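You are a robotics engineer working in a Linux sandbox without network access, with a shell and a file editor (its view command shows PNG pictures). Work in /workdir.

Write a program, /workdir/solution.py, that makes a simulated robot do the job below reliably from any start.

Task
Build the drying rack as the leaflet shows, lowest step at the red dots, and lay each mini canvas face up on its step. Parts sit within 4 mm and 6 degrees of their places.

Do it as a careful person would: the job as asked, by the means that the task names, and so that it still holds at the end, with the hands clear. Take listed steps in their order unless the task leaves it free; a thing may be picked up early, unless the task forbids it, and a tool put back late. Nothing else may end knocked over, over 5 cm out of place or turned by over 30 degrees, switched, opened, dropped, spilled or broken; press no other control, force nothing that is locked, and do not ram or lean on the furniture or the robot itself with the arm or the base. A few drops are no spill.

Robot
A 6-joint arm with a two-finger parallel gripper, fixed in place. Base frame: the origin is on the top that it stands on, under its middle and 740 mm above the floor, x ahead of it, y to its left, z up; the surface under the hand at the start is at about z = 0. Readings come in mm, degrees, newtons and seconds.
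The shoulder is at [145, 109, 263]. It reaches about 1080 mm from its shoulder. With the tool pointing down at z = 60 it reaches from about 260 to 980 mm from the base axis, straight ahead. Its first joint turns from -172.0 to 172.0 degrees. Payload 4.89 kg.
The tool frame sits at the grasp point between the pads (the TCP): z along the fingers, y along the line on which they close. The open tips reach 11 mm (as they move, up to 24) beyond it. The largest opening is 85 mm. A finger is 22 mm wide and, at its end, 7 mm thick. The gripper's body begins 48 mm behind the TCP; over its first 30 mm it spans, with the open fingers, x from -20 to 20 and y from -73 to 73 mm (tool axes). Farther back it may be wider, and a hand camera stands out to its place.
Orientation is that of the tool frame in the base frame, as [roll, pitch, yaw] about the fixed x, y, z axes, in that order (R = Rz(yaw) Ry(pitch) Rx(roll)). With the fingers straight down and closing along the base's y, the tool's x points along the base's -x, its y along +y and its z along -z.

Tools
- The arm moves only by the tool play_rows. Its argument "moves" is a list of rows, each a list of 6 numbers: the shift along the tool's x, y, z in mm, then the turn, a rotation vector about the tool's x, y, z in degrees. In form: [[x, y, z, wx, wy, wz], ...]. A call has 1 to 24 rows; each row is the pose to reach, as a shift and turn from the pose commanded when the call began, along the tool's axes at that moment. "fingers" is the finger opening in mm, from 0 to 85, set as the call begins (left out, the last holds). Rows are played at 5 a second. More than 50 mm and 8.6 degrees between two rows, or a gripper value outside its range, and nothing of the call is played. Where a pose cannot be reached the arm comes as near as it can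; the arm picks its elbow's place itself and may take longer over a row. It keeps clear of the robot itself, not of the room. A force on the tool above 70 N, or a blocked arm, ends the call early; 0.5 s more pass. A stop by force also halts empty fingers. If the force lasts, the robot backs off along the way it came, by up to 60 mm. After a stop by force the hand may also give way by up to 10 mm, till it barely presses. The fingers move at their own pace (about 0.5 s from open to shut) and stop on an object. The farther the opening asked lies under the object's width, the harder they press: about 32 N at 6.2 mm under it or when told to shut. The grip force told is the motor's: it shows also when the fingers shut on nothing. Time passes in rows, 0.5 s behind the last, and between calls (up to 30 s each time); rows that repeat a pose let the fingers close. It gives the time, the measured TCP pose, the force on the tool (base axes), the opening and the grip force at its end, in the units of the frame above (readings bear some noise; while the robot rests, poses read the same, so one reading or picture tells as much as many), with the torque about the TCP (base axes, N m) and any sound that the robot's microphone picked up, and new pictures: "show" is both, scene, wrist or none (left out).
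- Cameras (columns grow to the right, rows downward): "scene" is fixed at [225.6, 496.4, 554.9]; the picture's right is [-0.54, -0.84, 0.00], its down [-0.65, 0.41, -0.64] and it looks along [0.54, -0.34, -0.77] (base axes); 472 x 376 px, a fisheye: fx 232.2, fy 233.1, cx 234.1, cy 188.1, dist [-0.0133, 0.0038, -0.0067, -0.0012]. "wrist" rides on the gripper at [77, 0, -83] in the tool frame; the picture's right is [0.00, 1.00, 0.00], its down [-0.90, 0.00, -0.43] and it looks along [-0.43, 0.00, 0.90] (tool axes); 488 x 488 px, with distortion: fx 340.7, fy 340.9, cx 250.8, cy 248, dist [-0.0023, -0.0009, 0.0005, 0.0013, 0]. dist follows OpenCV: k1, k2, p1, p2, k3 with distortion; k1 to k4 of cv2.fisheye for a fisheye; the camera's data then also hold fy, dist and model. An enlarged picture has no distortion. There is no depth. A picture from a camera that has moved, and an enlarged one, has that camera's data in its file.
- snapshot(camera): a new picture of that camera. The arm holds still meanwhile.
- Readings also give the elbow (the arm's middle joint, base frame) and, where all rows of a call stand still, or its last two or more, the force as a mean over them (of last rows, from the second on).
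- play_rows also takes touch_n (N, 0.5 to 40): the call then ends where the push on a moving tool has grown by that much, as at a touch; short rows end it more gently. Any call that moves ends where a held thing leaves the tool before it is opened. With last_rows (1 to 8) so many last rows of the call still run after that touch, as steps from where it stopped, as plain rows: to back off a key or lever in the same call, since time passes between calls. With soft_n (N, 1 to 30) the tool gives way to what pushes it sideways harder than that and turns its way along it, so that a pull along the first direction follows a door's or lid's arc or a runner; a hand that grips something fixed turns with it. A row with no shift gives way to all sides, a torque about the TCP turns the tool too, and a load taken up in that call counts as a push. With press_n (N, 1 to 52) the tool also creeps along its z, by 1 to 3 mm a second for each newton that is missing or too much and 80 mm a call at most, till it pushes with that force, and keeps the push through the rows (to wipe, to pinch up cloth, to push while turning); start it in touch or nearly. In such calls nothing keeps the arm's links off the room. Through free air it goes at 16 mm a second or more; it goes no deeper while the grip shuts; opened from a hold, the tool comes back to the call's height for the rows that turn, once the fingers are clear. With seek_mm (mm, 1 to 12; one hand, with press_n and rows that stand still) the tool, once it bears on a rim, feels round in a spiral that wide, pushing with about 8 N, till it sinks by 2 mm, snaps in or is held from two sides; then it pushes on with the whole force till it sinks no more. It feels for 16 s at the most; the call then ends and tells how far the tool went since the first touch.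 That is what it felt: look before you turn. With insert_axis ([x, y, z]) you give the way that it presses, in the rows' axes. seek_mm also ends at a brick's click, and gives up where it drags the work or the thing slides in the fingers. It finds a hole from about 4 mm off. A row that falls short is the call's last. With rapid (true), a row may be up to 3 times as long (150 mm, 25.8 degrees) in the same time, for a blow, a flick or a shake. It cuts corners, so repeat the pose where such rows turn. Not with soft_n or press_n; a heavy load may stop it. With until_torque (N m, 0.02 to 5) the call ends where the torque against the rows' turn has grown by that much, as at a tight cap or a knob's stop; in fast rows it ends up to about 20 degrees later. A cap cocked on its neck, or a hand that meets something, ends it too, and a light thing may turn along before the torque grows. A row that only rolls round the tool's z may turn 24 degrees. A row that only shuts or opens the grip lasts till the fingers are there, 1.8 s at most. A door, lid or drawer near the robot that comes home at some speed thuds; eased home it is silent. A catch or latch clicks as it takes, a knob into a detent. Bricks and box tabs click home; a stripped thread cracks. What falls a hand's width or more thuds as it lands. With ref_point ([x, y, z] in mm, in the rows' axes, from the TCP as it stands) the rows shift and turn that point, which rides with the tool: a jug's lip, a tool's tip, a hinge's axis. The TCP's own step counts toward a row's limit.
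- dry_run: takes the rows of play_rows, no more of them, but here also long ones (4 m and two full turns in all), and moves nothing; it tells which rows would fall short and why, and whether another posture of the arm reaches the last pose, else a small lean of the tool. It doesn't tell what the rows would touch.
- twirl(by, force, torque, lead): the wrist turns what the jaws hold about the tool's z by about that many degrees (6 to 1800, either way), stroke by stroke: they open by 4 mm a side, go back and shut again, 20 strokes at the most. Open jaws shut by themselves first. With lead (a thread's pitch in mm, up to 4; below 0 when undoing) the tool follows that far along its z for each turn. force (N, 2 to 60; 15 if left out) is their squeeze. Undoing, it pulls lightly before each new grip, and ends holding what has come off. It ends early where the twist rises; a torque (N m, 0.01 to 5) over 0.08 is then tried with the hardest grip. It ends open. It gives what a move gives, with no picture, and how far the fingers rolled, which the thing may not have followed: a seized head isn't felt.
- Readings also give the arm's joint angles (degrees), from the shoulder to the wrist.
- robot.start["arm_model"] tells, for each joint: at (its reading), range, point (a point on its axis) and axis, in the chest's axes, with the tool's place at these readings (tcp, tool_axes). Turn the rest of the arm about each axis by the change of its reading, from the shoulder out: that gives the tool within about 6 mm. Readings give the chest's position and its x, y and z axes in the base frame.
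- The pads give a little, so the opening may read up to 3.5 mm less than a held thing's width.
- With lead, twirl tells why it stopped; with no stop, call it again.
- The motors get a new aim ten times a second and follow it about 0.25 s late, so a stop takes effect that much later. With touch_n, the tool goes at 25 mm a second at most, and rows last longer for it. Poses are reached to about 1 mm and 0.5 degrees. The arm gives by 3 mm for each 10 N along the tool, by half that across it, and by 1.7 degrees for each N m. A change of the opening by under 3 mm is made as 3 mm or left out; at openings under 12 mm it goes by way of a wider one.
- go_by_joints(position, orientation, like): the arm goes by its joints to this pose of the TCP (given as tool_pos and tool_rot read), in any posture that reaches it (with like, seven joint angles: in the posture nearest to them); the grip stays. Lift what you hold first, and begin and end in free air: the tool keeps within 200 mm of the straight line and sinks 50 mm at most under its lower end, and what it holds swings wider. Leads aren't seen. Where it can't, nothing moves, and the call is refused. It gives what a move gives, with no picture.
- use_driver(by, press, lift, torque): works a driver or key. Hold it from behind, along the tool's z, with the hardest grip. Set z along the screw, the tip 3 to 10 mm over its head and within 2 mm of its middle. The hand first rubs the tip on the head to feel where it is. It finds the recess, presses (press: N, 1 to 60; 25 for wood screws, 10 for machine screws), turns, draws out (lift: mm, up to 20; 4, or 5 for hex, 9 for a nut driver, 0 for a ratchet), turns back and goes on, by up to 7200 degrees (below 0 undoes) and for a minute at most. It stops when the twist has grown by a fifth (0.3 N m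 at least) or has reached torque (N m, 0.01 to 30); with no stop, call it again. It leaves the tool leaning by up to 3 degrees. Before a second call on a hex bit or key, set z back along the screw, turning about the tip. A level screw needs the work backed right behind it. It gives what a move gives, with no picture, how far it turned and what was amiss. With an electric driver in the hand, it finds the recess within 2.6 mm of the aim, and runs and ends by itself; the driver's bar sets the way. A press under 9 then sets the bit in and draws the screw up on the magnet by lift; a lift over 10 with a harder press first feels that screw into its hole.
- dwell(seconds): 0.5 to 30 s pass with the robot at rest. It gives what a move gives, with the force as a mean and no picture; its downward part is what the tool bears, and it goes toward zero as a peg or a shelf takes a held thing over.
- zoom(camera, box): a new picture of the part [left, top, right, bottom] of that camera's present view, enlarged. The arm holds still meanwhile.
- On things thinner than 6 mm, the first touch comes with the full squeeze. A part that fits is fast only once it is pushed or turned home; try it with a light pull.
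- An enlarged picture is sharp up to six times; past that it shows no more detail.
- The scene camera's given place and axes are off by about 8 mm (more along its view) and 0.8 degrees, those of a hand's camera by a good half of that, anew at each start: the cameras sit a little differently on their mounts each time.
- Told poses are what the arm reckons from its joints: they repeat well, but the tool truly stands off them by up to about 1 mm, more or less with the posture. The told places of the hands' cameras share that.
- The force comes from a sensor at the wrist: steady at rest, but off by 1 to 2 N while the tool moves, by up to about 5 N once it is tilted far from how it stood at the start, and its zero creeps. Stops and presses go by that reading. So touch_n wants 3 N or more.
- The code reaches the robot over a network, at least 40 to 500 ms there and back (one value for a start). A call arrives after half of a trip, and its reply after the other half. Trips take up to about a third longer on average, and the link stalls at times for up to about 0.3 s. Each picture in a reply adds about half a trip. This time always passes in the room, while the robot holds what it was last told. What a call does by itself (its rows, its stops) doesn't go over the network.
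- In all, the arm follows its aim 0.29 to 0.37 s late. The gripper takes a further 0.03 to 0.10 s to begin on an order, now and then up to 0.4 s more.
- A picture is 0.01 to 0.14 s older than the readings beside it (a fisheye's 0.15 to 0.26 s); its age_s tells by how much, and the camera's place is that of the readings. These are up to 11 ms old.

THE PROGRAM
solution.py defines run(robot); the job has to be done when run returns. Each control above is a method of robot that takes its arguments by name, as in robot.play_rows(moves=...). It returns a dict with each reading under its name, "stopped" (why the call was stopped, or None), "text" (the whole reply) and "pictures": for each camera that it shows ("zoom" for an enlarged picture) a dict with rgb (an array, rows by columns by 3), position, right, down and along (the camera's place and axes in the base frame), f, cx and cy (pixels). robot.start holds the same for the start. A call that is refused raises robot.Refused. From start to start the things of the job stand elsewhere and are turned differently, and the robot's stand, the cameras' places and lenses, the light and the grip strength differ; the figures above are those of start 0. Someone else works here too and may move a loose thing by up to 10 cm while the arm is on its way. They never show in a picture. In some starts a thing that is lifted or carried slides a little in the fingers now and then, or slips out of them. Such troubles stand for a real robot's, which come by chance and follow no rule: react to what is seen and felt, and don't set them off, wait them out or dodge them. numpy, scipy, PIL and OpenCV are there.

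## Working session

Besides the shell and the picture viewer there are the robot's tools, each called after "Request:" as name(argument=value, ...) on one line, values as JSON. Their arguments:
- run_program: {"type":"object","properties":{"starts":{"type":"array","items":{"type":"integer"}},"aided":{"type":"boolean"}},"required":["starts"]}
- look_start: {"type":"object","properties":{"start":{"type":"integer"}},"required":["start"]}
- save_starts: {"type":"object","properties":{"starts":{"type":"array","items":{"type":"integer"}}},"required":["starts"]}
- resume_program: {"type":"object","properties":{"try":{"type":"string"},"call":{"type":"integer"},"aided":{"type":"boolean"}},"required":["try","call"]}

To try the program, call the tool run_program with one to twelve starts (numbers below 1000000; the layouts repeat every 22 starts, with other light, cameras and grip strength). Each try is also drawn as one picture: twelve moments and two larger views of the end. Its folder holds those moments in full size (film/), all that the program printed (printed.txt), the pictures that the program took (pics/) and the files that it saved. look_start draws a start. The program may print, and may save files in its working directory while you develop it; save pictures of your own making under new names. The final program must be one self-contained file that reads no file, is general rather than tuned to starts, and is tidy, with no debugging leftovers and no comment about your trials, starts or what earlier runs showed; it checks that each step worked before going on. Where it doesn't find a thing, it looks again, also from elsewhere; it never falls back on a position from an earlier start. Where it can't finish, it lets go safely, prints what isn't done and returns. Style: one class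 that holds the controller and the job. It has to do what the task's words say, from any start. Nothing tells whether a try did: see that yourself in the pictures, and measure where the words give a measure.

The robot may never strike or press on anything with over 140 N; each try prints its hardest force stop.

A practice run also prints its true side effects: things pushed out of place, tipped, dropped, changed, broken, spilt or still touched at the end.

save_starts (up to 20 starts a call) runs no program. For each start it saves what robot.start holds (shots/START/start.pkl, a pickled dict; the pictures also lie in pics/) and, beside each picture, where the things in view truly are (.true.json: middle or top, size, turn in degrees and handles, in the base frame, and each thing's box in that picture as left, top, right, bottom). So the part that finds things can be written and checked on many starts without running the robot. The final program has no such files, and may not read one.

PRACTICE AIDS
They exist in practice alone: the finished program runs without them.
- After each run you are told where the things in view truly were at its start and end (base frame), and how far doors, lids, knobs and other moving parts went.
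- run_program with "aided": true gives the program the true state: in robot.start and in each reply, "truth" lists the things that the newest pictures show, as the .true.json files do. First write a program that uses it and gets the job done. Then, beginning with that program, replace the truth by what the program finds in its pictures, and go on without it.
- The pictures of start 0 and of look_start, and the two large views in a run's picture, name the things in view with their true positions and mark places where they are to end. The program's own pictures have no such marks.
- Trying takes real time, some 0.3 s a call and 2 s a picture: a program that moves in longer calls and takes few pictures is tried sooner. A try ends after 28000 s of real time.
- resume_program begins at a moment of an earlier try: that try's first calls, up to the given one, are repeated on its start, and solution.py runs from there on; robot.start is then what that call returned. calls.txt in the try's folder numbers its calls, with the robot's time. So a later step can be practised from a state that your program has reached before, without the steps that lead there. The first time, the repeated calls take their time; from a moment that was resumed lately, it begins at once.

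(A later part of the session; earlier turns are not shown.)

```bash
cd /workdir && sed -n '420,790p' dev/p5_job.py
```

```text
    def review(self, steps, tolerance=STILL_PLACED):
        """Checks that the parts of these steps are in their places, and reopens the steps where two looks deny it."""
        centre = apply(self.base.pose, [(0, 0, 90)])[0]
        views = self.look_round(centre, 340)
        self.check_base(views)
        for step in steps:
            thing, goal = step.thing, self.base.pose @ step.place
            self.forget(thing)
            pose = self.sighting(step, views)
            if (pose is None or misfit(step.kind, pose, goal) > tolerance) and len(views) == len(TWO_SIDES):
                self.things.append(thing)
                views = views + self.look_round(centre, 310, OTHER_SIDES)
                self.forget(thing)
                pose = self.sighting(step, views)
            if pose is None:
                step.thing, self.hints[step.kind.name] = None, goal[:3, 3]
            else:
                thing.pose = pose
                self.things.append(thing)
                step.thing = thing if misfit(step.kind, pose, goal) < tolerance else None

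    # ------------------------------------------------------------ handling

    def grip_costs(self, thing, poses, taking=False, least=-0.5):
        """For poses of a part, how awkward each of its grips is there; infinite where the hand has not the least room."""
        kind = thing.kind
        tools = np.array(poses)[:, None] @ np.array([grip.take if taking else grip.hold for grip in kind.grips])
        costs = np.full(tools.shape[:2], np.inf)
        for gaps in {grip.gaps for grip in kind.grips}:
            usable = [grip.gaps == gaps for grip in kind.grips] & (tools[..., 2, 2] < -0.3) & (abs(tools[..., 2, 1]) < 0.8)
            usable[usable] = (self.room(tools[usable], gaps, thing) > [[1], [least]]).all(0)
            way = np.array([backed(tools[usable], distance) for distance in (0, kind.hover, kind.hover + 30)]
                           + [shift(z=kind.lift + height) @ tools[usable] for height in (0, 80)])
            own, free = self.room(way, gaps, thing)
            awkward = (3 * np.maximum(18 - own[:-1].min(0), 0) + 6 * np.maximum(5 - free[:-1].min(0), 0)
                       + 2 * np.clip(20 - free[-1], 0, 30) + self.shun(way[2]))
            costs[usable] = np.where((own[:-1].min(0) > 1) & (free[:-1].min(0) > least), awkward, np.inf)
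        return costs

    def comes_free(self, thing, grip):
        """Whether a part can be raised in a grip without taking others along."""
        tool = thing.pose @ grip.take
        way = np.array([backed(tool, distance) for distance in range(10, 130, 6)]) @ inv(tool) @ thing.pose
        loose = [other for other in self.others(thing) if other.kind is RAIL or other.kind in CANVASES]
        return to_things(apply(way, skin(thing.kind)[0]), loose).min() > -4

    def plan(self, thing, goal, chance):
        """The best grip for taking a part towards a goal, the pose to leave it in, and whether that is the goal;
        where no grip serves at both ends, the part is set down on the table on its way, once or twice."""
        kind = thing.kind
        plain = np.array([grip.cost for grip in kind.grips]) + chance * self.random.random(len(kind.grips))
        for least in (-0.5, -3):
            here = self.grip_costs(thing, [thing.pose], True, least)[0]
            here[[k for k in np.flatnonzero(np.isfinite(here)) if not self.comes_free(thing, kind.grips[k])]] = np.inf
            if np.isfinite(here).any():
                break
        else:
            raise NoGrip(f"the {kind.name} cannot be gripped")
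        poses = [goal @ twin for _, twin in kind.twins]
        onward = plain + self.grip_costs(thing, poses) + [[cost] for cost, _ in kind.twins]
        for stops in range(3):
            if np.isfinite(here + onward).any():
                pose, grip = np.unravel_index((here + onward).argmin(), onward.shape)
                return kind.grips[grip], poses[pose], stops == 0
            if stops == 0:
                poses, effort = self.free_spots(thing)
                between = self.grip_costs(thing, poses)
            onward = plain + between + (effort + (between + onward.min(0)).min(1))[:, None]
        raise NoGrip(f"the {kind.name} cannot be brought to its place")

    def free_places(self, thing):
        """Three places on the bare table, within easy reach and not far from a part, and their costs."""
        places = np.array([shift(*self.hub[:2]) @ turn("z", azimuth) @ shift(radius)
                           for azimuth, radius in product(range(-90, 91, 4), range(340, 701, 20))])
        points = places[:, :3, 3]
        free = np.minimum(self.bare_round(points), to_things(points, self.others(thing)))
        costs = norm(points - thing.pose[:3, 3], axis=1) / 30 + np.maximum(150 - free, 0)
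        for _ in range(3):
            best = costs.argmin()
            yield places[best], costs[best]
            costs[norm(points - points[best], axis=1) < 90] = np.inf

    def bare_round(self, points):
        """How far the table is bare around points."""
        return sample(self.bare, (points[..., 1::-1] - CORNER[::-1]) / CELL)

    def free_spots(self, thing):
        """Poses on the bare table in which a part can be set down, and their costs."""
        poses, efforts = [], []
        for (place, cost), spin, (k, rest) in product(self.free_places(thing), range(0, 360, 30), enumerate(thing.kind.rests)):
            poses.append(place @ turn("z", spin) @ rest)
            margin = self.bare_round(apply(poses[-1], thing.kind.edges(500 * UP).mean(1))).min()
            efforts.append(cost + 10 * max(25 - margin, 0) + 60 * (k > 0))
        return poses, np.array(efforts)

    def feel_grip(self, swing=0.5):
        """Looks how the held part sits between the fingers, in which it may well have swung by so many
        degrees, and tells whether that is known; where the light is poor time and again, the last hold is trusted."""
        held, views = self.held, [self.look()]
        pads = self.tool @ shift(z=tip_reach(self.gap) - 6)
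        guess, slid = self.tool @ held.grip, (held.kind.slides[0], 1.2, held.kind.slides[1], 0.3, 12, 0.6)
        pose, quality = refit(views, held.kind, guess, (1.5, 1.2, 1.2, 0.2, swing, 0.6), slid, frame=self.tool)
        if quality < 0.42:
            swung = max((fit(views, held.kind, pads @ turn("y", angle) @ inv(pads) @ guess, slid, frame=pads)
                         for angle in (-80, -60, -40, -20, 20, 40, 60, 80)), key=itemgetter(1))
            pose, quality = swung if swung[1] > max(quality + 0.1, 0.42) else (pose, quality)
        if quality > 0.35:
            held.grip = twist(untwist(inv(self.tool) @ pose @ inv(held.grip)) * BETWEEN_PADS) @ held.grip
            return True
        self.doubts += 1
        return self.doubts > 6

    def hand_fits(self, goal):
        """Whether there is room for the hand when the part, as it sits in the fingers now, is at a goal."""
        tool = goal @ inv(self.held.grip)
        return tool[2, 2] < -0.3 and (self.room(np.array([tool, backed(tool, 40)]), self.held.gaps) > -2).all()

    def pick(self, thing, grip):
        """Takes a part, once a look from just above shows that it is still there."""
        kind, (opening, width) = thing.kind, grip.gaps
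        self.fingers(opening)
        self.travel(backed(thing.pose @ grip.take, kind.hover + 30))
        self.move(backed(thing.pose @ grip.take, kind.hover), 8)
        views, solids = [self.look()], self.solids(thing)
        pose, quality = fit(views, kind, thing.pose, (2.7, 2.7, 0, 0, 0, 1.5), solids, shift(*thing.pose[:3, 3]))
        there = quality > 0.35 and further_along(views, kind, pose, solids) is pose
        if there:
            thing.pose = pose
            self.move(backed(pose @ grip.take, kind.hover), 8)
        if there and self.feel(pose @ grip.take) < 1.5:
            self.fingers(width - 7)
            if abs(self.gap + 1.5 - width) < 3:
                self.forget(thing)
                self.held = SimpleNamespace(kind=kind, grip=inv(grip.hold), gaps=grip.gaps, taken=pose @ grip.take,
                                            origin=pose @ grip.take @ inv(grip.hold))
                self.move(backed(self.aim, kind.lift), 6)
                return
            self.fingers(opening)
        self.move(backed(self.aim, kind.hover + 30), 10)
        self.mislay(thing)
        raise Trouble(f"the {kind.name} is not where it was")

    def seat(self, goal):
        """Lowers the held part until it bears, shifting it a little where it catches; tells whether it got down."""
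        kind = self.held.kind
        for x, y in ((0, 0), (0, 0), (1.3, 0), (-1.3, 0), (0, 1.2), (0, -1.2)):
            if not self.hand_fits(goal):
                break
            tool = goal @ shift(x, y) @ inv(self.held.grip)
            if apart(self.aim, tool)[1] > 4:
                self.move(shift(z=max(self.aim[2, 3] - tool[2, 3], kind.lift)) @ tool, 8)
            if self.play(line(self.aim, shift(z=kind.entry) @ tool, 12), touch_n=15):
                self.feel(shift(z=-5) @ tool)
            if -3.4 < self.tool[2, 3] - tool[2, 3] < kind.drop:
                return True
            self.move(shift(z=kind.lift) @ tool, 8)
            if not self.feel_grip(4):
                break
        return False

    def release(self):
        """Opens the fingers, draws the hand back and notes where the part was left."""
        held, self.held = self.held, None
        thing = SimpleNamespace(kind=held.kind, pose=self.tool @ held.grip)
        self.things.append(thing)
        self.fingers(held.gaps[0])
        self.move(backed(self.aim, held.kind.hover + 25), 10)
        return thing

    def carry(self, thing, grip, goal):
        """Takes a part to a goal, watching how it sits in the fingers."""
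        kind = thing.kind
        self.pick(thing, grip)
        if not self.feel_grip() or apart(inv(self.held.grip), grip.hold)[0] > kind.slack:
            raise Trouble(f"the {kind.name} slid in the fingers")
        self.haul(goal @ inv(self.held.grip))
        if not self.feel_grip() or not self.seat(goal):
            self.shaken = True
            raise Trouble(f"the {kind.name} does not go down in its place")
        return self.release()

    def put_back(self):
        """Returns the held part to where it came from, if it sits well enough in the fingers for that."""
        held = self.held
        if self.feel_grip() and self.hand_fits(held.origin):
            if apart(self.aim, backed(held.taken, held.kind.lift))[0] > 10:
                self.haul(held.origin @ inv(held.grip))
            if self.feel_grip() and self.seat(held.origin):
                self.release()

    def lay_down(self):
        """Lays the held part on the bare table, or a side where it stood; an end that hangs down is drawn out flat."""
        held, tool = self.held, self.held.taken
        points = apply(held.origin, skin(held.kind)[0])
        if held.kind is not SIDE:
            level = shift(*-points.mean(0)[:2], -points[:, 2].min()) @ held.taken
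            tools = np.array([place @ turn("z", spin) @ level for (place, _), spin in product(
                self.free_places(SimpleNamespace(pose=self.aim)), range(0, 360, 30))])
            room = np.minimum(self.room(np.array([shift(z=z) @ tools for z in (20, 180)]), held.gaps), 40).sum((0, 1))
            tool = tools[np.argmax(room - self.shun(shift(z=120) @ tools) - np.arange(len(tools)) // 12 * 10)]
        offsets = (apply(tool @ inv(held.taken), points) - tool[:3, 3]) * [1, 1, 0]
        heavy = unit(offsets.mean(0))
        reach = (offsets @ heavy).max()
        self.haul(tool)
        self.move(shift(z=self.aim[2, 3] - tool[2, 3]) @ tool, 8)
        angles = np.linspace(np.arcsin(min(self.feel(tool, 4) / reach, 1)), 0, 24)
        self.play([shift(*reach * (np.sin(angle) * UP - 1.1 * (np.cos(angle) - np.cos(angles[0])) * heavy)) @ tool
                   for angle in angles], touch_n=15)
        self.mislay(self.release())

    def set_down(self):
        """Lowers the held part onto whatever is under it."""
        self.feel(shift(z=-self.aim[2, 3]) @ self.aim)
        self.mislay(self.release())

    def let_go(self):
        """Frees the hand in the most careful way that works."""
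        for way in (self.put_back, self.lay_down, self.lay_down, self.set_down):
            with suppress(Trouble):
                if self.held:
                    way()

    # ------------------------------------------------------------ the job

    def exposed(self):
        """The steps that are done and whose parts nothing lies on."""
        return [step for step in self.steps if step.thing and not any(self.steps[k].thing for k in step.covers)]

    def next_step(self):
        """The first open step that is still worth a try and needs no step that is open."""
        blocked = set()
        for k, step in enumerate(self.steps):
            if not step.thing:
                if k not in blocked and step.tries < MOST_TRIES:
                    return step
                blocked.update(step.covers)
        return None

    def bring(self, thing, goal, chance):
        """Carries a part to a goal and returns it; where that takes a new grip, it is left on the way for now."""
        grip, place, final = self.plan(thing, goal, chance)
        thing = self.carry(thing, grip, place)
        if final:
            return thing
        self.mislay(thing)
        return None

    def dig_out(self, thing, step):
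        """Takes the rails and canvases near a fallen part back to where they lay, until it can follow them."""
        column = apply(np.array([shift(z=z) for z in range(0, 130, 6)]) @ thing.pose, skin(thing.kind)[0])
        while True:
            near = [(to_things(column, [other.thing]).min(), other) for other in self.exposed()
                    if other.kind is RAIL or other.kind in CANVASES]
            near = [other for distance, other in sorted(near, key=itemgetter(0)) if distance < 60]
            for other in near:
                with suppress(NoGrip):
                    plan = self.plan(other.thing, other.home, 0)
                    taken, other.thing = other.thing, None
                    self.carry(taken, *plan[:2])
                    break
            else:
                self.mislay(thing)
                raise NoGrip(f"the {thing.kind.name} cannot be gripped")
            with suppress(NoGrip):
                self.bring(thing, step.home, 0)
                return

    def do(self, step):
        """Brings a part to the step's place, or nearer to it; after a mishap the rack is looked over first."""
        thing, goal = self.nearest_loose(step.kind), self.base.pose @ step.place
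        if misfit(step.kind, thing.pose, goal) < WELL_PLACED:
            step.thing = thing
            return
        if self.shaken:
            clear = [other for other in self.exposed()
                     if to_things(apply(other.thing.pose, skin(other.kind)[0]), [thing]).min() > 35]
            self.shaken = len(clear) < len(self.exposed())
            self.review(clear)
            if self.next_step() is not step:
                return
        if step.home is None or thing.pose[2, 3] < 15 and thing.pose[2, 2] > 0.9995:
            step.home = thing.pose
        try:
            step.thing = self.bring(thing, goal, 8 * step.tries)
        except NoGrip:
            self.dig_out(thing, step)
        if step.thing:
            self.review([step], WELL_PLACED if step.tries < 3 else STILL_PLACED)

    def slide_needed(self):
        """How far the base has to slide back for the rack to be clear of the robot's own stand."""
        corners = np.vstack([apply(step.place, step.kind.edges(500 * UP).reshape(-1, 3)) for step in self.steps])
        for distance in range(LONGEST_SLIDE):
            if to_box(apply(self.base.pose @ shift(distance), corners), PLATE[:4] + (0, 300)).min() > 2:
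                return distance
        return LONGEST_SLIDE

    def slide_base(self, distance):
        """Pushes the base straight back with shut fingers at the inside of its rear rim."""
        tools = np.array([self.base.pose @ shift(88, 0, 31.5) @ turn("z", spin) @ DOWN @ shift(z=-tip_reach(0))
                          for spin in (90, -90)])
        tool = tools[np.argmax(np.minimum(self.room(shift(z=40) @ tools), 60).sum(0) - self.shun(tools))]
        back = self.base.pose[:3, 0]
        self.fingers(0)
        self.travel(shift(z=40) @ tool)
        self.move(shift(z=12) @ tool, 8)
        if self.feel(tool) < 1.5:
            self.feel(shift(*back * (distance + 13)) @ tool, 30)
            self.base.pose = self.base.pose @ shift(max(back @ (self.tool - tool)[:3, 3] - 10, 0))
            self.move(shift(*back * -6) @ self.aim, 3)
        self.move(shift(z=50) @ self.aim, 10)
        self.review([])

    def prepare(self):
        """Finds the base and the parts, from other places if the first look is not enough."""
        self.move(shift(z=max(380 - self.aim[2, 3], 0)) @ self.aim)
        for offset in (0, 6, -6):
            try:
                views = self.survey(offset)
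                self.find_rack(views, offset)
                break
            except Trouble as trouble:
                print("Looking round:", trouble)
        else:
            raise Trouble("the base is not to be found")
        for kind in PARTS:
            with suppress(Trouble):
                self.find(kind, views)

    def make_room(self):
        start = self.base.pose
        for _ in range(3):
            distance = self.slide_needed()
            if distance:
                with suppress(Trouble):
                    self.slide_base(min(distance + 2, max(LONGEST_SLIDE - apart(start, self.base.pose)[0], 0)))

    def build(self):
        told = None
        while step := self.next_step():
            effort = 1
            try:
                self.do(step)
                if not self.next_step() or self.next_step().kind is CANVASES[0] and step.kind is RAIL:
                    self.review(self.exposed())
            except Trouble as trouble:
                if str(trouble) != told:
                    told = str(trouble)
                    print(f"Taking up the {step.kind.name} again: {told}")
                effort = {NoWay: 0.4, NoGrip: 4, Unseen: 3}.get(type(trouble), 1)
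                self.let_go()
            step.tries += effort

    def run(self):
        try:
            self.prepare()
            self.make_room()
            self.build()
        except (Trouble, self.robot.Refused) as trouble:
            print("Giving up:", trouble)
            self.let_go()
        undone = [step.kind.name for step in self.steps if not step.thing]
        print("Not in place: " + ", ".join(undone) if undone else "The rack is built and the canvases lie on it.")


def run(robot):
    Job(robot).run()
```

```bash
cd /workdir && cat dev/p1_geom.py dev/p2_parts.py
```

```text
"""Builds the drying rack from the leaflet and lays the three mini canvases on it.

Poses are 4x4 matrices in the robot's base frame, in millimetres; angles are in degrees.
The rack's frame lies on the table under the middle of the oak base, with x pointing away
from the red dots and y to the left.
"""
from contextlib import suppress
from itertools import islice, product
from operator import itemgetter
from types import SimpleNamespace

import cv2
import numpy as np
from numpy.linalg import inv, norm
from scipy.ndimage import gaussian_filter1d
from scipy.optimize import least_squares
from scipy.spatial.transform import Rotation


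# ---------------------------------------------------------------- rigid motions

def shift(x=0.0, y=0.0, z=0.0):
    pose = np.eye(4)
    pose[:3, 3] = x, y, z
    return pose


def twist(steps):
    """Poses from rows of a shift and a rotation vector."""
    steps = np.asarray(steps, float)
    poses = np.zeros(steps.shape[:-1] + (4, 4))
    poses[..., :3, :3] = Rotation.from_rotvec(steps[..., 3:], degrees=True).as_matrix()
    poses[..., :3, 3] = steps[..., :3]
    poses[..., 3, 3] = 1
    return poses


def untwist(poses):
    turns = Rotation.from_matrix(poses[..., :3, :3]).as_rotvec(degrees=True)
    return np.concatenate([poses[..., :3, 3], turns], -1)


def turn(axis, degrees):
    return twist(np.eye(6)[3 + "xyz".index(axis)] * degrees)


def apply(poses, points):
    return np.asarray(points, float) @ np.swapaxes(poses[..., :3, :3], -1, -2) + poses[..., None, :3, 3]


def unit(vectors):
    return vectors / np.maximum(norm(vectors, axis=-1, keepdims=True), 1e-9)


def dot(a, b):
    return (a * b).sum(-1)


def apart(a, b):
    """Distance and angle between two poses."""
    step = untwist(inv(a) @ b)
    return norm(step[:3]), norm(step[3:])


def heading(pose):
    return np.degrees(np.arctan2(pose[1, 0], pose[0, 0]))


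def eased(rows):
    """Fractions of a move that starts and ends gently, in a little more than so many rows."""
    count = int(np.ceil(rows)) + 2
    sizes = np.minimum(np.minimum(np.arange(1, count + 1), np.arange(count, 0, -1)), 2.5)
    return np.cumsum(sizes) / sizes.sum()


def line(start, end, step=34.0):
    move = untwist(inv(start) @ end)
    return start @ twist(np.outer(eased(max(norm(move[:3]) / step, norm(move[3:]) / 6)), move))


def to_segment(points, a, b):
    along = np.clip(dot(points - a, b - a) / np.maximum(dot(b - a, b - a), 1e-9), 0, 1)
    return norm(points - a - along[..., None] * (b - a), axis=-1)


def to_box(points, box):
    """Signed distance to a box given as x0, x1, y0, y1, z0, z1."""
    out = np.maximum(np.subtract(box[0::2], points), np.subtract(points, box[1::2]))
    return norm(np.maximum(out, 0), axis=-1) + np.minimum(out.max(-1), 0)


def to_things(points, things):
    """Signed distance to the nearest of some things."""
    distance = np.full(points.shape[:-1], np.inf)
    for thing in things:
        local = apply(inv(thing.pose), points)
        distance = np.min([distance, *(to_box(local, box) for box in thing.kind.bulk)], 0)
    return distance


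# ---------------------------------------------------------------- the arm and its hand

DOWN = np.diag([-1.0, 1.0, -1.0, 1.0])
UP = np.array([0.0, 0.0, 1.0])
UPPER_ARM, FOREARM, SHOULDER_OFFSET, WRIST_OFFSET, WRIST_LINK, TOOL_LENGTH = 425, 392, 138, 134, 100, 242
POLE, LEAST_PAN = np.array([-70.0, -157.0]), -110
PLINTH, PLATE = (-130, 150, -200, 131, 0, 100), (-130, 151, -216, 131, 68, 98)


def tip_reach(gap):
    """How far the finger tips stand beyond the TCP at this opening."""
    return np.sqrt(57 ** 2 - (gap / 2 - 5.5) ** 2) - 33


def hand_spheres(gap, closed):
    """Centres (tool frame) and radii of spheres that cover the hand as it shuts from one opening to another."""
    half, tip = gap / 2, tip_reach(closed)
    spheres = [(80, 0, -96, 36), (52, 0, -125, 25)]
    spheres += [(0, 0, z, radius) for z, radius in ((-118, 44), (-150, 48), (-195, 52), (-242, 68))]
    for x, side in product((-1, 0, 1), (-1, 1)):
        spheres += [(10 * x, side * (half + y), tip - back, 1) for y, back in product((1, 6.5), (1, 10, 20))]
        spheres += [(6 * x, side * (half + 9), tip - 28, 6), (6 * x, side * (half + 16), tip - 47, 11),
                    (6 * x, side * max(half + 21, 52), -62, 13)]
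        spheres += [(12 * x, side * y, z, 9) for y, z in product((0, 16, 32), (-57, -74))]
    spheres = np.array(spheres, float)
    return spheres[:, :3], spheres[:, 3]


def posture(poses, hub, load=()):
    """For tool poses: the margin of the arm and of held points to the robot itself and to the
    joints' ends, and points along the forearm and the wrist."""
    x, y, z = (poses[..., :3, k] for k in range(3))
    wrist = poses[..., :3, 3] - TOOL_LENGTH * z - hub
    radius = np.hypot(wrist[..., 0], wrist[..., 1])
    pan = np.arctan2(wrist[..., 1], wrist[..., 0]) - np.arcsin(WRIST_OFFSET / np.maximum(radius, WRIST_OFFSET))
    out = np.stack([np.cos(pan), np.sin(pan), 0 * pan], -1)
    left = np.cross(UP, out)
    link = unit(np.cross(z, left))
    inner = wrist - WRIST_LINK * link
    span = np.hypot(dot(inner, out), inner[..., 2]) + 1e-6
    lift = np.arctan2(dot(inner, out), inner[..., 2]) - np.arccos(
        np.clip((UPPER_ARM ** 2 + span ** 2 - FOREARM ** 2) / (2 * UPPER_ARM * span), -1, 1))
    roll = np.degrees(np.arctan2(dot(y, link), -dot(x, link)))
    shoulder = hub + SHOULDER_OFFSET * left
    rise = UPPER_ARM * (np.sin(lift)[..., None] * out + np.cos(lift)[..., None] * UP)
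    inner, elbow = hub + inner, hub + rise
    forearm_end = inner - WRIST_OFFSET * left
    margins = [to_segment(inner, shoulder, shoulder + rise) - 138, UPPER_ARM + FOREARM - 12 - span,
               radius - WRIST_OFFSET - 20, 4 * (175 - abs(roll)), 400 * (0.98 - abs(dot(z, left))),
               6 * (np.degrees(pan) - LEAST_PAN)]
    for a, b, size in ((shoulder, shoulder + rise, 85), (shoulder + rise, elbow, 75), (elbow, forearm_end, 72)):
        margins.append(to_segment(POLE, a[..., :2], b[..., :2]) - size)
    margins += [to_box(point, PLATE) - 70 for point in (inner, forearm_end)]
    points = apply(poses, [(77, 0, -95), (0, 40, -60), (0, -40, -60), (0, 0, -150), (0, 0, -240), (0, 0, 0), *load])
    sizes = np.array([111, 120, 120, 155, 155, 100] + [92] * len(load))
    for a, b in ((shoulder, shoulder + rise), (hub, shoulder), (hub, hub * [1, 1, 0.4])):
        margins.append((to_segment(points, a[..., None, :], b[..., None, :]) - sizes).min(-1))
    margins.append((to_box(points[..., :6, :], PLINTH) - (sizes[:6] - 70)).min(-1))
    links = [inner, (inner + forearm_end) / 2] + [forearm_end + share * (elbow - forearm_end) for share in (0, 0.2, 0.4, 0.6)]
    return np.min(margins, 0), np.stack(links, -2)


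def about_hub(pose, hub):
    """Azimuth, radius and height of a pose about the first joint's axis."""
    x, y = pose[:2, 3] - hub[:2]
    return np.array([np.degrees(np.arctan2(y, x)), np.hypot(x, y), pose[2, 3]])


def moved_to(poses, places, hub):
    """The poses, unturned, at other azimuths, radii and heights."""
    azimuth, radius, height = np.moveaxis(places, -1, 0)
    poses = np.array(poses)
    poses[..., :3, 3] = np.stack([hub[0] + radius * np.cos(np.radians(azimuth)),
                                  hub[1] + radius * np.sin(np.radians(azimuth)), height], -1)
    return poses


def sweep(start, end, hub, long_way=False):
    """Poses that swing the tool round the first joint; what it holds level at both ends stays level."""
    _, _, z, w = Rotation.from_matrix(end[:3, :3] @ start[:3, :3].T).as_quat(canonical=True)
    yaw = 2 * np.degrees(np.arctan2(z, w))
    yaw -= 360 * np.sign(yaw) * long_way
    tilt = untwist(inv(turn("z", yaw) @ start) @ end) * [0, 0, 0, 1, 1, 1]
    first, last = about_hub(start, hub), about_hub(end, hub)
    length = np.hypot(np.radians(last[0] - first[0]) * max(first[1], last[1]), norm((last - first)[1:]))
    rows = max(length / 30, (abs(yaw) + norm(tilt)) / 6)
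    if rows < 1e-3:
        return end[None]
    shares = eased(rows)[:, None]
    turned = twist(shares * [0, 0, 0, 0, 0, yaw]) @ start @ twist(shares * tilt)
    return moved_to(turned, first + shares * (last - first), hub)


def bent(path, shortfall, random):
    """A path with the same ends, bent bit by bit so as to lessen the shortfall of room along it."""
    halves = path[:-1] @ twist(untwist(inv(path[:-1]) @ path[1:]) / 2)
    path = np.insert(path, np.arange(1, len(path)), halves, 0)
    rows, lack, failures = np.arange(len(path)), shortfall(path), 0
    for _ in range(500):
        if lack.max() < 0.5 or failures > 80:
            break
        middle = random.choice(rows, p=lack / lack.sum())
        bump = np.clip(1 - abs(rows - middle) / random.uniform(4, 24), 0, np.minimum(rows, rows[::-1]) / 4)
        trial = path @ twist(np.outer(bump, random.normal(0, (14, 14, 14, 2, 2, 2))))
        steps = untwist(inv(trial[:-1]) @ trial[1:])
        failures += 1
        if norm(steps[:, :3], axis=1).max() < 36 and norm(steps[:, 3:], axis=1).max() < 7:
            trial_lack = shortfall(trial)
            if norm(trial_lack) < norm(lack):
                path, lack, failures = trial, trial_lack, 0
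    return path


# ---------------------------------------------------------------- the parts
# Each kind of thing has edges to fit, boxes that hide what lies behind them, a bulk that must not be
# hit, colour marks to search for, and the colours that it shows, that of its underside last.
# A part that is carried also has:
#   grips    the ways to hold it
#   twins    cost and pose of the equally good ways to lie in its place; gauge: the points by which that is judged
#   flips    cost and pose of the ways to lie with the same outline; tells: the marks that tell them apart
#   rests    poses in which it can be set down on the table for a new grip
#   heights  where its origin may be while it waits; play: how far it may be off once placed
#   hover, lift, entry  how far above it the hand looks, how far it is raised, where the slow descent begins
#   slides   how far it can slide across and along the fingers; slack: how much of that does no harm
#   drop     how far above its place it may be let go

BASE_TOP, GROOVE_FLOOR, GROOVE_OFFSET, NOTCH_OFFSET = 29, 13, 88, 16
STEPS = ((-72, 68), (0, 98), (72, 128))
RAIL_RINGS = ((81, 5.85), (82, 3.9), (94, 3.9), (95, 5.85), (99, 5.85), (100, 4.7))


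def pieces(corners, length=12.0, closed=True):
    """A chain of corners cut into short straight pieces."""
    corners = np.array(corners, float)
    cut = []
    for a, b in list(zip(corners, np.roll(corners, -1, 0)))[:None if closed else -1]:
        stops = np.linspace(a, b, int(np.ceil(norm(b - a) / length)) + 1)
        cut += zip(stops, stops[1:])
    return cut


def rectangle(x, y, z, length):
    return pieces([(-x, -y, z), (x, -y, z), (x, y, z), (-x, y, z)], length)


def border(x, y, z):
    return np.mean(rectangle(x, y, z, 20), 1)


def patch(xs, ys, z):
    return np.array(list(product(xs, ys, [z])), float)


def spaced(end, count):
    return np.linspace(-end, end, count)


def grip(cost, frame, lean, gaps, overlap, skew=0):
    """A grip with the pads at a frame's origin and the tips by the overlap beyond; the gaps are those of the
    open and of the shut fingers. A skewed grip turns the part as it shuts."""
    tool = turn("y", lean) @ DOWN @ shift(z=overlap - tip_reach(gaps[1]))
    return SimpleNamespace(cost=cost, gaps=gaps, hold=frame @ tool, take=frame @ turn("z", skew) @ tool)


def dip(lean):
    """How far a leaning finger's corner hangs under the middle of its tip."""
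    return 11 * abs(np.sin(np.radians(lean)))


def low_grip(cost, frame, lean, gaps, depth, skew=0):
    """A grip in which the fingers' lowest corners reach a depth under a frame's origin."""
    return grip(cost, frame @ shift(z=dip(lean) - depth * (1 - np.cos(np.radians(lean)))), lean, gaps, depth, skew)


def fixed_edges(edges):
    edges = np.array(edges, float)
    return lambda _eye: edges


def base_edges():
    """The base's outline with the mouths of its grooves and the tops of its rims."""
    edges = [rectangle(125, 110, BASE_TOP, 16)]
    for sign in (-1, 1):
        edges += [np.add(rectangle(110.4, 7, BASE_TOP, 20), (0, sign * GROOVE_OFFSET, 0)),
                  np.add(rectangle(6, 74, 35, 20), (sign * 109, 0, 0))]
    return np.concatenate(edges)


def tray_edges():
    knob = [(10 * np.cos(a), 10 * np.sin(a), 30) for a in np.arange(14) * np.pi / 7]
    edges = 2 * pieces(knob)
    for sign, z in product((-1, 1), (0, 8.5)):
        edges += pieces([(-92, 75.8 * sign, z), (92, 75.8 * sign, z)], 16, False)
        edges += pieces([(99.8 * sign, -68, z), (99.8 * sign, 68, z)], 16, False)
    return edges


def side_edges():
    notch = [(-6.1, 0), (-4.6, 1.5), (-4.6, 8), (4.6, 8), (4.6, 1.5), (6.1, 0)]
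    step = [(-36, 0), *((end * NOTCH_OFFSET + x, depth) for end in (-1, 1) for x, depth in notch), (36, 0)]
    top = [(middle + x, height - depth) for middle, height in STEPS for x, depth in step]
    edges = [((x, -4.5, z), (x, 4.5, z)) for x, z in top]
    for y in (-4.5, 4.5):
        outline = pieces([(x, y, z) for x, z in [(-108, 0), *top, (108, 0)]], 16)
        edges += [(a, b) for a, b in outline if norm(b - a) > 6]
    return edges


def rail_edges(eye):
    """Outlines and shoulders of a rail, which depend on where it is seen from."""
    x, radius, share = np.moveaxis(RAIL_PIECES, -1, 0)
    angle = np.arctan2(eye[2], eye[1]) + share * np.arccos(radius / max(norm(eye[1:]), 7))
    return np.stack([x, radius * np.cos(angle), radius * np.sin(angle)], -1)


def rail_pieces():
    """A rail's edges as place along it, radius, and share of the way from its near side to its outline."""
    edges = []
    for end, share in product((-1, 1), (-1, 1)):
        outline = [(end * x, radius, share) for x, radius in ((0, 5.85), (72, 5.85), *RAIL_RINGS)]
        edges += pieces(outline[:2], 12, False) + pieces(outline[1:], 3.1, False)
        edges += [((end * x, radius, 0), (end * x, radius, 0.6 * share)) for x, radius in RAIL_RINGS]
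    return np.array(edges, float)


RAIL_PIECES = rail_pieces()

BASE = SimpleNamespace(
    shows=("walnut",),
    edges=fixed_edges(base_edges()),
    boxes=[(-125, 125, -110, 110, 0, BASE_TOP)],
    bulk=[(-125, 125, -110, 110, 0, BASE_TOP), (-115, -103, -74, 74, 0, 35), (103, 115, -74, 74, 0, 35)],
    marks=[(0.6, "wood", patch(spaced(90, 5), spaced(70, 4), 29)), (0.4, "wood", border(119, 104, 29)),
           (-0.6, "wood", border(137, 122, 29)), (0.2, "walnut", patch(spaced(90, 6), (-88, 88), 29)),
           (-0.2, "walnut", patch(spaced(90, 6), (-72, 72), 29)), (0.3, "red", patch([-109], (-12, 0, 12), 35))])
BASE_OUTLINE = SimpleNamespace(edges=fixed_edges(rectangle(125, 110, BASE_TOP, 16)), boxes=BASE.boxes)

MAST = (-104, -60, -189, -145, 98, 1500)
STAND = SimpleNamespace(shows=("white", "violet"), boxes=[PLATE], bulk=[PLATE, MAST])

LEAFLET_SHEET = shift(-51) @ turn("y", 29.6)
LEAFLET = SimpleNamespace(
    shows=("white", "walnut", "green", "magenta", "violet"),
    edges=fixed_edges(pieces([(0, -210, 0), (0, 210, 0), (0, 210, 305), (0, -210, 305)], 20)),
    boxes=[(0, 4, -211, 211, 0, 307)],
    bulk=[(-4, 8, -216, 216, 0, 312), (0, 168, -170, 170, 0, 220)],
    marks=[(weight, "white", patch([0.568 * z - 51], ys, z)) for z in (90, 10, 170, 255)
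           for weight, ys in ((0.25, spaced(203, 12)), (-0.15, (-226, -218, 218, 226)))]
    + [(-0.3, "white", patch([-60], spaced(190, 12), 0))])

TRAY_OVER = shift(z=8.5) @ turn("x", 180)
TRAY = SimpleNamespace(
    name="tray", shows=("white",), hover=30, lift=45, slack=8, entry=12, drop=2, heights=(0,),
    play=(12, 12, 0, 0, 0, 6), slides=(10, 20),
    edges=fixed_edges(tray_edges()),
    boxes=[(-100, 100, -76, 76, 0, 8.5), (-7, 7, -7, 7, 0, 30)],
    bulk=[(-100, 100, -76, 76, 0, 3), (-10, 10, -10, 10, 0, 30)],
    marks=[(0.2, "black", patch(spaced(4, 2), spaced(4, 2), 20)), (0.4, "white", patch(spaced(75, 6), spaced(50, 4), 5)),
           (0.4, "white", border(95, 71, 5)), (-0.7, "white", border(107, 83, 5))],
    grips=[grip(abs(lean) + 10 * (spin % 180 > 0), shift(z=19 + dip(lean) / 3) @ turn("z", spin), lean, (42, 22), 11)
           for lean in (0, 10, -10, 17, -17, 24, -24, 32, -32) for spin in range(0, 360, 45)],
    twins=[(0, turn("z", spin)) for spin in (0, 180)], gauge=patch((-60, 60), [0], 0),
    rests=[np.eye(4)], flips=[(0, turn("z", spin) @ over) for spin in (0, 180) for over in (np.eye(4), TRAY_OVER)], tells=[])

SIDE = SimpleNamespace(
    name="side", shows=("white",), hover=50, lift=50, slack=10, entry=22, drop=13, heights=(8,),
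    play=(8, 1.5, 9, 3, 5, 0.5), slides=(10, 26),
    edges=fixed_edges(side_edges()),
    boxes=[(x - 36, 108, -4.5, 4.5, 0, z - 8) for x, z in STEPS]
    + [(x + a, x + b, -4.5, 4.5, 0, z - 0.6) for x, z in STEPS for a, b in ((-36, -21), (-11, 11), (21, 36))],
    bulk=[(x - 36, x + 36, -4.5, 4.5, 0, z) for x, z in STEPS],
    marks=[(weight, "bright", patch(x + np.array([-31, -26, -6, 0, 6, 26, 31]), ys, z))
           for x, z in (STEPS[1], STEPS[0], STEPS[2]) for weight, ys in ((1 / 3, [0]), (-0.25, (-11, 11)))]
    + [(-0.1, "bright", patch((1.6 * x, 1.66 * x), [0], z)) for x, z in STEPS[::2]],
    grips=[grip(abs(lean) + abs(x - 12) + (z - 77) + spin / 30, shift(x, 0, z) @ turn("z", spin), lean, (22, 9), 19)
           for lean in (0, 6, -6, 12, -12, 18, -18, 25, -25) for x in (10, 3, -4) for z in (77, 87) for spin in (0, 180)]
    + [low_grip(250 + abs(abs(lean) - 40) + 20 * (lean < 0),
                shift(72, 0, 112) @ turn("x", face) @ turn("z", spin), lean, (85, 72), 3.5)
       for face, spin, lean in product((90, -90), (90, -90), (0, 15, -15, 30, -30, 40, -40, 50, -50, 60))],
    twins=[(0, np.eye(4))], gauge=patch((-60, 60), [0], 0),
    rests=[shift(z=4.5) @ turn("x", face) @ shift(z=-60) for face in (90, -90)],
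    flips=[(0, np.eye(4))], tells=[])

RAIL = SimpleNamespace(
    name="rail", shows=("walnut",), hover=19, lift=35, slack=4, entry=13, drop=1.5, heights=(14, 6),
    play=(24, 8, 8, 0, 5, 4), slides=(24, 3.5),
    edges=rail_edges,
    boxes=[(-100, 100, -3.5, 3.5, -3.5, 3.5)],
    bulk=[(-100, 100, -5.9, 5.9, -5.9, 5.9)],
    marks=[(0.6, "walnut", patch(spaced(76, 12), (-2, 2), 0)), (-0.6, "walnut", patch(spaced(76, 12), (-12, 12), 0)),
           (0.4, "wood", patch((-96, -88, -78, 78, 88, 96), [0], 0)),
           (-0.4, "wood", np.vstack([patch((-107, 107), spaced(3, 3), 0), patch((-90, 90), (-12, 12), 0)]))],
    grips=[grip(3 * abs(lean) + abs(x + 12) + 2 * abs(roll),
                turn("z", spin) @ turn("x", roll) @ shift(x, 0, dip(lean) / 2), lean, (25, 11.7), 4.5)
           for lean in (0, 15, -15) for x in (-12, -34, 30) for roll in (0, 20, -20) for spin in (0, 180)],
    twins=[(abs(roll), turn("z", spin) @ turn("x", roll))
           for roll in (0, 10, -10, 18, -18, 25, -25, 30, -30, 36, -36) for spin in (0, 180)],
    gauge=patch((-60, 60), [0], 0), rests=[shift(z=6)], tells=[],
    flips=[(0, turn("z", spin) @ turn("x", roll)) for spin in (0, 180) for roll in range(0, 360, 4)])


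def canvas(colour):
    """A mini canvas; its dark end lies along x."""
    return SimpleNamespace(
        name=f"{colour} canvas", shows=(colour, "white"), hover=25, lift=35, slack=6, entry=10, drop=4,
        heights=(8.5,), play=(12, 10, 0, 0, 0, 6), slides=(10, 20),
        edges=fixed_edges(rectangle(75.85, 25.35, 7.2, 13) + rectangle(76, 25.4, -8.2, 18)
                          + [((x, y, -8.5), (x, y, 8.5)) for x, y in product((-76, 76), (-25.5, 25.5))]),
        boxes=[(-76, 76, -25.5, 25.5, -8.5, 7.4)],
        bulk=[(-76, 76, -25.5, 25.5, -8.5, 8.5)],
        marks=[(1.0, colour, patch(np.linspace(-70, 45, 9), spaced(19, 3), 8.5)), (-0.8, colour, border(81, 32, 8.5)),
               (0.15, "black", patch((68, 72), spaced(19, 3), 8.5))],
        grips=[low_grip(abs(lean) + abs(x) * 0.6, shift(x) @ turn("z", spin), lean, (61, 50.8), 6.5)
               for lean in (0, 12, -12, 20, -20, 26, -26, 33, 40, 48, 56, 64) for x in spaced(60, 9) for spin in (0, 180)]
        + [low_grip(cost + abs(x) / 3, turn("x", roll) @ turn("z", spin) @ shift(x), lean, gaps, depth)
           for cost, rolls, gaps, depth in ((80, [180], (61, 50.8), 6.5), (160, (0, 180), (61, 50.8), 0),
                                            (80, (90, -90), (28, 17), 0), (120, (90, -90), (28, 17), -12))
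           for roll, spin, x, lean in product(rolls, (0, 180), (-55, -30, 0, 30, 55), (0, 20, -20, 35, 48))]
        + [low_grip(200 + lean + abs(skew), turn("z", spin) @ shift(58), lean, (85, 50.8), 6.5, skew)
           for spin, lean, skew in product((0, 180), (30, 46, 52, 58), (15, -15, 26, -26, 34, -34))],
        twins=[(0, np.eye(4))], gauge=patch((-60, 60), [0], 8),
        rests=[shift(z=8.5), shift(z=76) @ turn("y", 90), shift(z=76) @ turn("y", -90)],
        flips=[(0, np.eye(4)), (0.1, turn("z", 180)), (0.1, turn("x", 180)), (0.1, turn("y", 180))],
        tells=[(1, colour, patch(spaced(45, 7), spaced(12, 3), 8.6)), (-1, colour, patch(spaced(45, 7), spaced(12, 3), -8.6))]
        + [(-end, colour, patch(end * np.array([64, 68, 72]), spaced(19, 5), 8.6)) for end in (-1, 1)])


CANVASES = [canvas(colour) for colour in ("green", "magenta", "violet")]
PARTS = (SIDE, RAIL, TRAY, *CANVASES)


def leaflet_steps():
    """The leaflet's steps in order: a kind of part, its place in the rack's frame, and the steps that cover it."""
    rails = [(RAIL, shift(x + end * NOTCH_OFFSET, 0, GROOVE_FLOOR + z - 4) @ turn("z", 90), [9 + k])
             for k, (x, z) in enumerate(STEPS) for end in (-1, 1)]
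    sides = [(SIDE, shift(0, end * GROOVE_OFFSET, GROOVE_FLOOR), range(3, 9)) for end in (-1, 1)]
    canvases = [(kind, shift(x, 0, GROOVE_FLOOR + z + 10.4) @ turn("z", 90), []) for kind, (x, z) in zip(CANVASES, STEPS)]
    return [SimpleNamespace(kind=kind, place=place, covers=covers, thing=None, home=None, tries=0)
            for kind, place, covers in [(TRAY, shift(z=BASE_TOP), range(3, 9)), *sides, *rails, *canvases]]
```

```bash
cd /workdir && python3 dev/rep.py 042_start105 690 870 | cut -c1-200 | head -190; cat dev/lib2.py | head -80; cat dev/mk.py
```

```text
692  fit magenta canvas [81, 82] q0.59 moved [-0.6 -0.5  0.   0.  -0.  -0.2] [-0.1 -0.3 0.3 p-0.0 y-0.2]
693  fit magenta canvas [81, 82] q0.60 moved [-0.8 -0.5  0.   0.  -0.  -0.2] [-0.2 -0.3 0.3 p-0.0 y-0.2]
694  fit magenta canvas [81, 82] q0.60 moved [ 4.8 -0.   0.   0.  -0.  -0. ] [-0.3 -0.3 0.3 p-0.0 y-0.2]
696 DO t858 call 396 cpu13 
697 PLAN violet canvas True grip [  67.1    6.1  -14.7   65.    19.9 -133.2] to [ 347.2 -252.4  151.3    0.    -0.    45. ] cpu0
698  play {'fingers': 85} left [0.  0.1 0. ] gap 85.0 [0.4, -0.4, 0.9]  
704  fit violet canvas [83] q0.66 moved [ 0.5  0.5 -0.  -0.   0.   0.2] [0.9 0.2 -0.5 p0.0 y-0.1]
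705  fit violet canvas [83] q0.56 moved [ 0.1  0.   0.  -0.  -0.   0. ] [-12.0 0.3 -0.5 p0.0 y-0.1]
707  play {'touch_n': 5} left [-0.4 -0.5  0.2] gap 85.0 [-1.1, 2.5, 1.6]  
708  play {'fingers': 43.8} left [-0.1 -0.7  1.3] gap 54.4 [0.4, 1.2, 6.9]  
709  play {'fingers': 85} left [-0.3  0.4  0.3] gap 85.0 [-0.8, 2.5, 1.7]  
711 PICK t899 call 409 cpu6 Trouble('the violet canvas is not where it was')
712 DO t899 call 409 cpu7 Trouble('the violet canvas is not where it was')
721  search violet 84 [1.15]
722  hunt [84, 85] [array([-178.5, -332.1,   13.9])]
739  hunt [86, 87, 88, 89] [array([-178.7, -330.6,   13.2])]
740  fit violet canvas [86, 87, 88, 89] q0.65 moved [ 6.6  1.  -3.9  0.   0.   0.3] [0.4 -0.5 0.3 p0.0 y0.2]
741  fit violet canvas [86, 87, 88, 89] q0.65 moved [-1.3  1.  -3.9  0.   0.   0.3] [0.4 -0.5 0.3 p0.0 y0.2]
749  search violet 86 [1.13, 0.07]
750  fit violet canvas [86, 87, 88, 89] q0.62 moved [ 5.  -1.5  0.   0.   0.  -1.9] [1.0 -0.5 -0.5 p0.0 y0.1]
751 RECOVER cpu12  [(array([-181.3, -331.5,    9.3]), 'tilt 0 yaw 178')] truth [([-181.0, -332.0, 9.0], -2.0, 0)]
752 PLAN violet canvas True grip [  68.6    5.2  -13.6   75.8   17.5 -136.7] to [ 347.2 -252.4  151.3    0.    -0.    45. ] cpu0
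753  play {'fingers': 85} left [ 0.  -0.1  0. ] gap 85.0 [0.6, 0.8, 2.3]  
759  fit violet canvas [90] q0.63 moved [ 1.1  0.5  0.  -0.   0.   0.1] [1.4 0.1 0.3 p0.2 y0.3]
760  fit violet canvas [90] q0.56 moved [ 0.2  0.   0.  -0.  -0.  -0. ] [-6.4 0.0 0.3 p0.2 y0.2]
762  play {'touch_n': 5} left [ 0.4  0.1 -0.5] gap 85.0 [-0.6, 2.5, 2.4]  
763  play {'fingers': 43.8} left [0.8 0.2 0.4] gap 54.0 [0.7, 2.7, 5.7]  
764  play {'fingers': 85} left [ 0.6  0.2 -0.6] gap 84.8 [-0.1, 2.2, 2.3]  
766 PICK t993 call 442 cpu6 Trouble('the violet canvas is not where it was')
767 DO t993 call 442 cpu25 Trouble('the violet canvas is not where it was')
776  search violet 91 [1.14]
777  hunt [91, 92] [array([-183.8, -316.1,   13.3])]
794  hunt [93, 94, 95, 96] [array([-184.3, -315.3,   12.5])]
795  fit violet canvas [93, 94, 95, 96] q0.64 moved [ 6.8  1.  -2.8  0.   0.   0.1] [0.4 -0.4 0.6 p0.0 y0.2]
796  fit violet canvas [93, 94, 95, 96] q0.64 moved [-1.1  1.  -2.9  0.   0.   0.1] [0.5 -0.4 0.6 p0.0 y0.2]
804  search violet 93 [1.11, 0.1]
805  fit violet canvas [93, 94, 95, 96] q0.59 moved [ 4.8  1.8  0.   0.   0.  -0.8] [1.2 -0.2 -0.5 p0.0 y0.2]
806 RECOVER cpu19  [(array([-187.1, -315.5,    9.6]), 'tilt 0 yaw 164')] truth [([-187.0, -316.0, 9.0], -16.0, 0)]
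807 PLAN violet canvas True grip [  69.4    3.1  -13.6   80.7   10.6 -145.7] to [ 347.2 -252.4  151.3    0.    -0.    45. ] cpu0
808  play {'fingers': 85} left [0. 0. 0.] gap 84.8 [0.6, 0.8, 3.1]  
814  fit violet canvas [97] q0.16 moved [-0.2  0.2 -0.  -0.   0.   0.4] [-76.4 12.2 0.6 p0.4 y0.7]
816 PICK t1098 call 473 cpu7 Trouble('the violet canvas is not where it was')
817 DO t1098 call 473 cpu32 Trouble('the violet canvas is not where it was')
826  search violet 98 [1.14]
827  hunt [98, 99] [array([-253.4, -282.9,   14.8])]
840  short would fall short: row 2, 3, 4, 5, 6 (row 2: the arm would meet the robot's body; short by 22.0 mm and 0.0 degrees; another posture of the arm reaches the last pose)
845 TRAVEL t1150 call 497 cpu7 NoWay('there is no clear way')
850  hunt [100, 101, 102, 103] [array([-256.3, -282.1,   13.4])]
851  fit violet canvas [100, 101, 102, 103] q0.70 moved [ 4.1  0.5 -4.   0.   0.  -0.3] [-0.3 -0.5 0.4 p0.0 y0.4]
852  fit violet canvas [100, 101, 102, 103] q0.70 moved [-3.8  0.5 -4.1  0.   0.  -0.3] [-0.2 -0.5 0.3 p0.0 y0.4]
860  search violet 100 [1.12, 0.13]
861  fit violet canvas [100, 101, 102, 103] q0.67 moved [-10.9  -3.5   0.   -0.   -0.   -0.6] [0.5 -0.3 -0.5 p-0.0 y-179.6]
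862 RECOVER cpu19  [(array([-256.5, -282.7,    9.3]), 'tilt 1 yaw 164')] truth [([-257.0, -283.0, 9.0], -16.0, 0)]
863 PLAN t1166 call 501 cpu0 NoGrip('the violet canvas cannot be gripped')
864 DO t1166 call 501 cpu26 NoGrip('the violet canvas cannot be gripped')
exec(open('/workdir/dev/rep.py').read().split("if __name__")[0])
def crop(v,items,centre,half,k=4):
    im=draw(v,items,k); c=(project(v,np.array([centre]))[0]*k).astype(int); h=half*k
    im=cv2.copyMakeBorder(im,h,h,h,h,0); return im[c[1]:c[1]+2*h,c[0]:c[0]+2*h]
KINDS=dict(KIND,base=BASE)
def job_at(L,i):
    """offline Job with the knowledge logged before entry i"""
    j=Job.__new__(Job); j.hub=np.array([60.,0,263]); j.steps=leaflet_steps(); j.random=np.random.default_rng(0); j.held=None; j.hints={}; j.shaken=False; j.doubts=0; j.shunned=[]
    r=[e['x'] for e in L if e['f']=='find_rack'][-1]; j.table=r['table']; j.mount=r['mount']
    j.bare=(r['bare'] if 'bare' in r else table_top([view(L,n) for n in range(6)])[1]).astype(np.float32)
    j.walls=[(a, unit(b - a)[::-1] * [-1, 1]) for a, b in zip(j.table, np.roll(j.table, -1, 0)) if norm(b - a) > 300 and to_segment(j.hub[:2], a, b) > 300]
    th=[e['x']['things'] for e in L[:i] if e['f'] in('review','inspect','find_rack','do','recover') and isinstance(e['x'],dict) and 'things' in e['x']][-1]
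    j.things=[SimpleNamespace(kind=KINDS.get(n) or (STAND if np.allclose(p,np.eye(4)) else LEAFLET),pose=p) for n,p,_ in th]
    j.base=[t for t in j.things if t.kind is BASE][0]
    e=[e for e in L[:i+1] if 'tool' in e][-1]; j.aim=j.tool=e['tool']; j.gap=e['gap']; j.cast=[e['x']['cast'] for e in L if e['f']=='look'][-1]
    for t,(n,p,placed) in zip(j.things,th):
        if placed: min((s for s in j.steps if s.kind is t.kind),key=lambda s:apart(j.base.pose@s.place,p)[0]).thing=t
    return j
"""mk.py RUN|- IDX 'extra code' : builds solution.py with hooks; with RUN, embeds the state after log entry IDX and prints the call"""
import subprocess,base64,zlib
exec(open('/workdir/dev/lib2.py').read())
subprocess.run('/workdir/dev/build.sh',check=True); out=open('/workdir/solution.py','a')
if sys.argv[1]!='-':
    L=log(sys.argv[1]); i=int(sys.argv[2]); j=job_at(L,i+1); e=L[i]
    name=lambda k:getattr(k,'name','base' if k is BASE else 'stand' if k is STAND else 'leaflet')
    st=dict(calls=e['calls'],mount=j.mount,cast=j.cast,table=j.table,walls=j.walls,bare=j.bare.astype(np.uint8),hints=e['x'].get('hints',{}),readings=dict(stopped=None,tool_pos=list(e['tool'][:3,3]),tool_rot=list(Rotation.from_matrix(e['tool'][:3,:3]).as_euler('xyz',True)),finger_gap=e['gap'],ft_force=[0,0,0],time=e['t']),
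        things=[(name(t.kind),t.pose,any(s.thing is t for s in j.steps)) for t in j.things])
    out.write('STATE = %r\n'%base64.b64encode(zlib.compress(pickle.dumps(st)))); print('resume at call',e['calls'],e['f'],e['x'].get('kind'))
if len(sys.argv)>3: out.write(sys.argv[3]+'\n')
```

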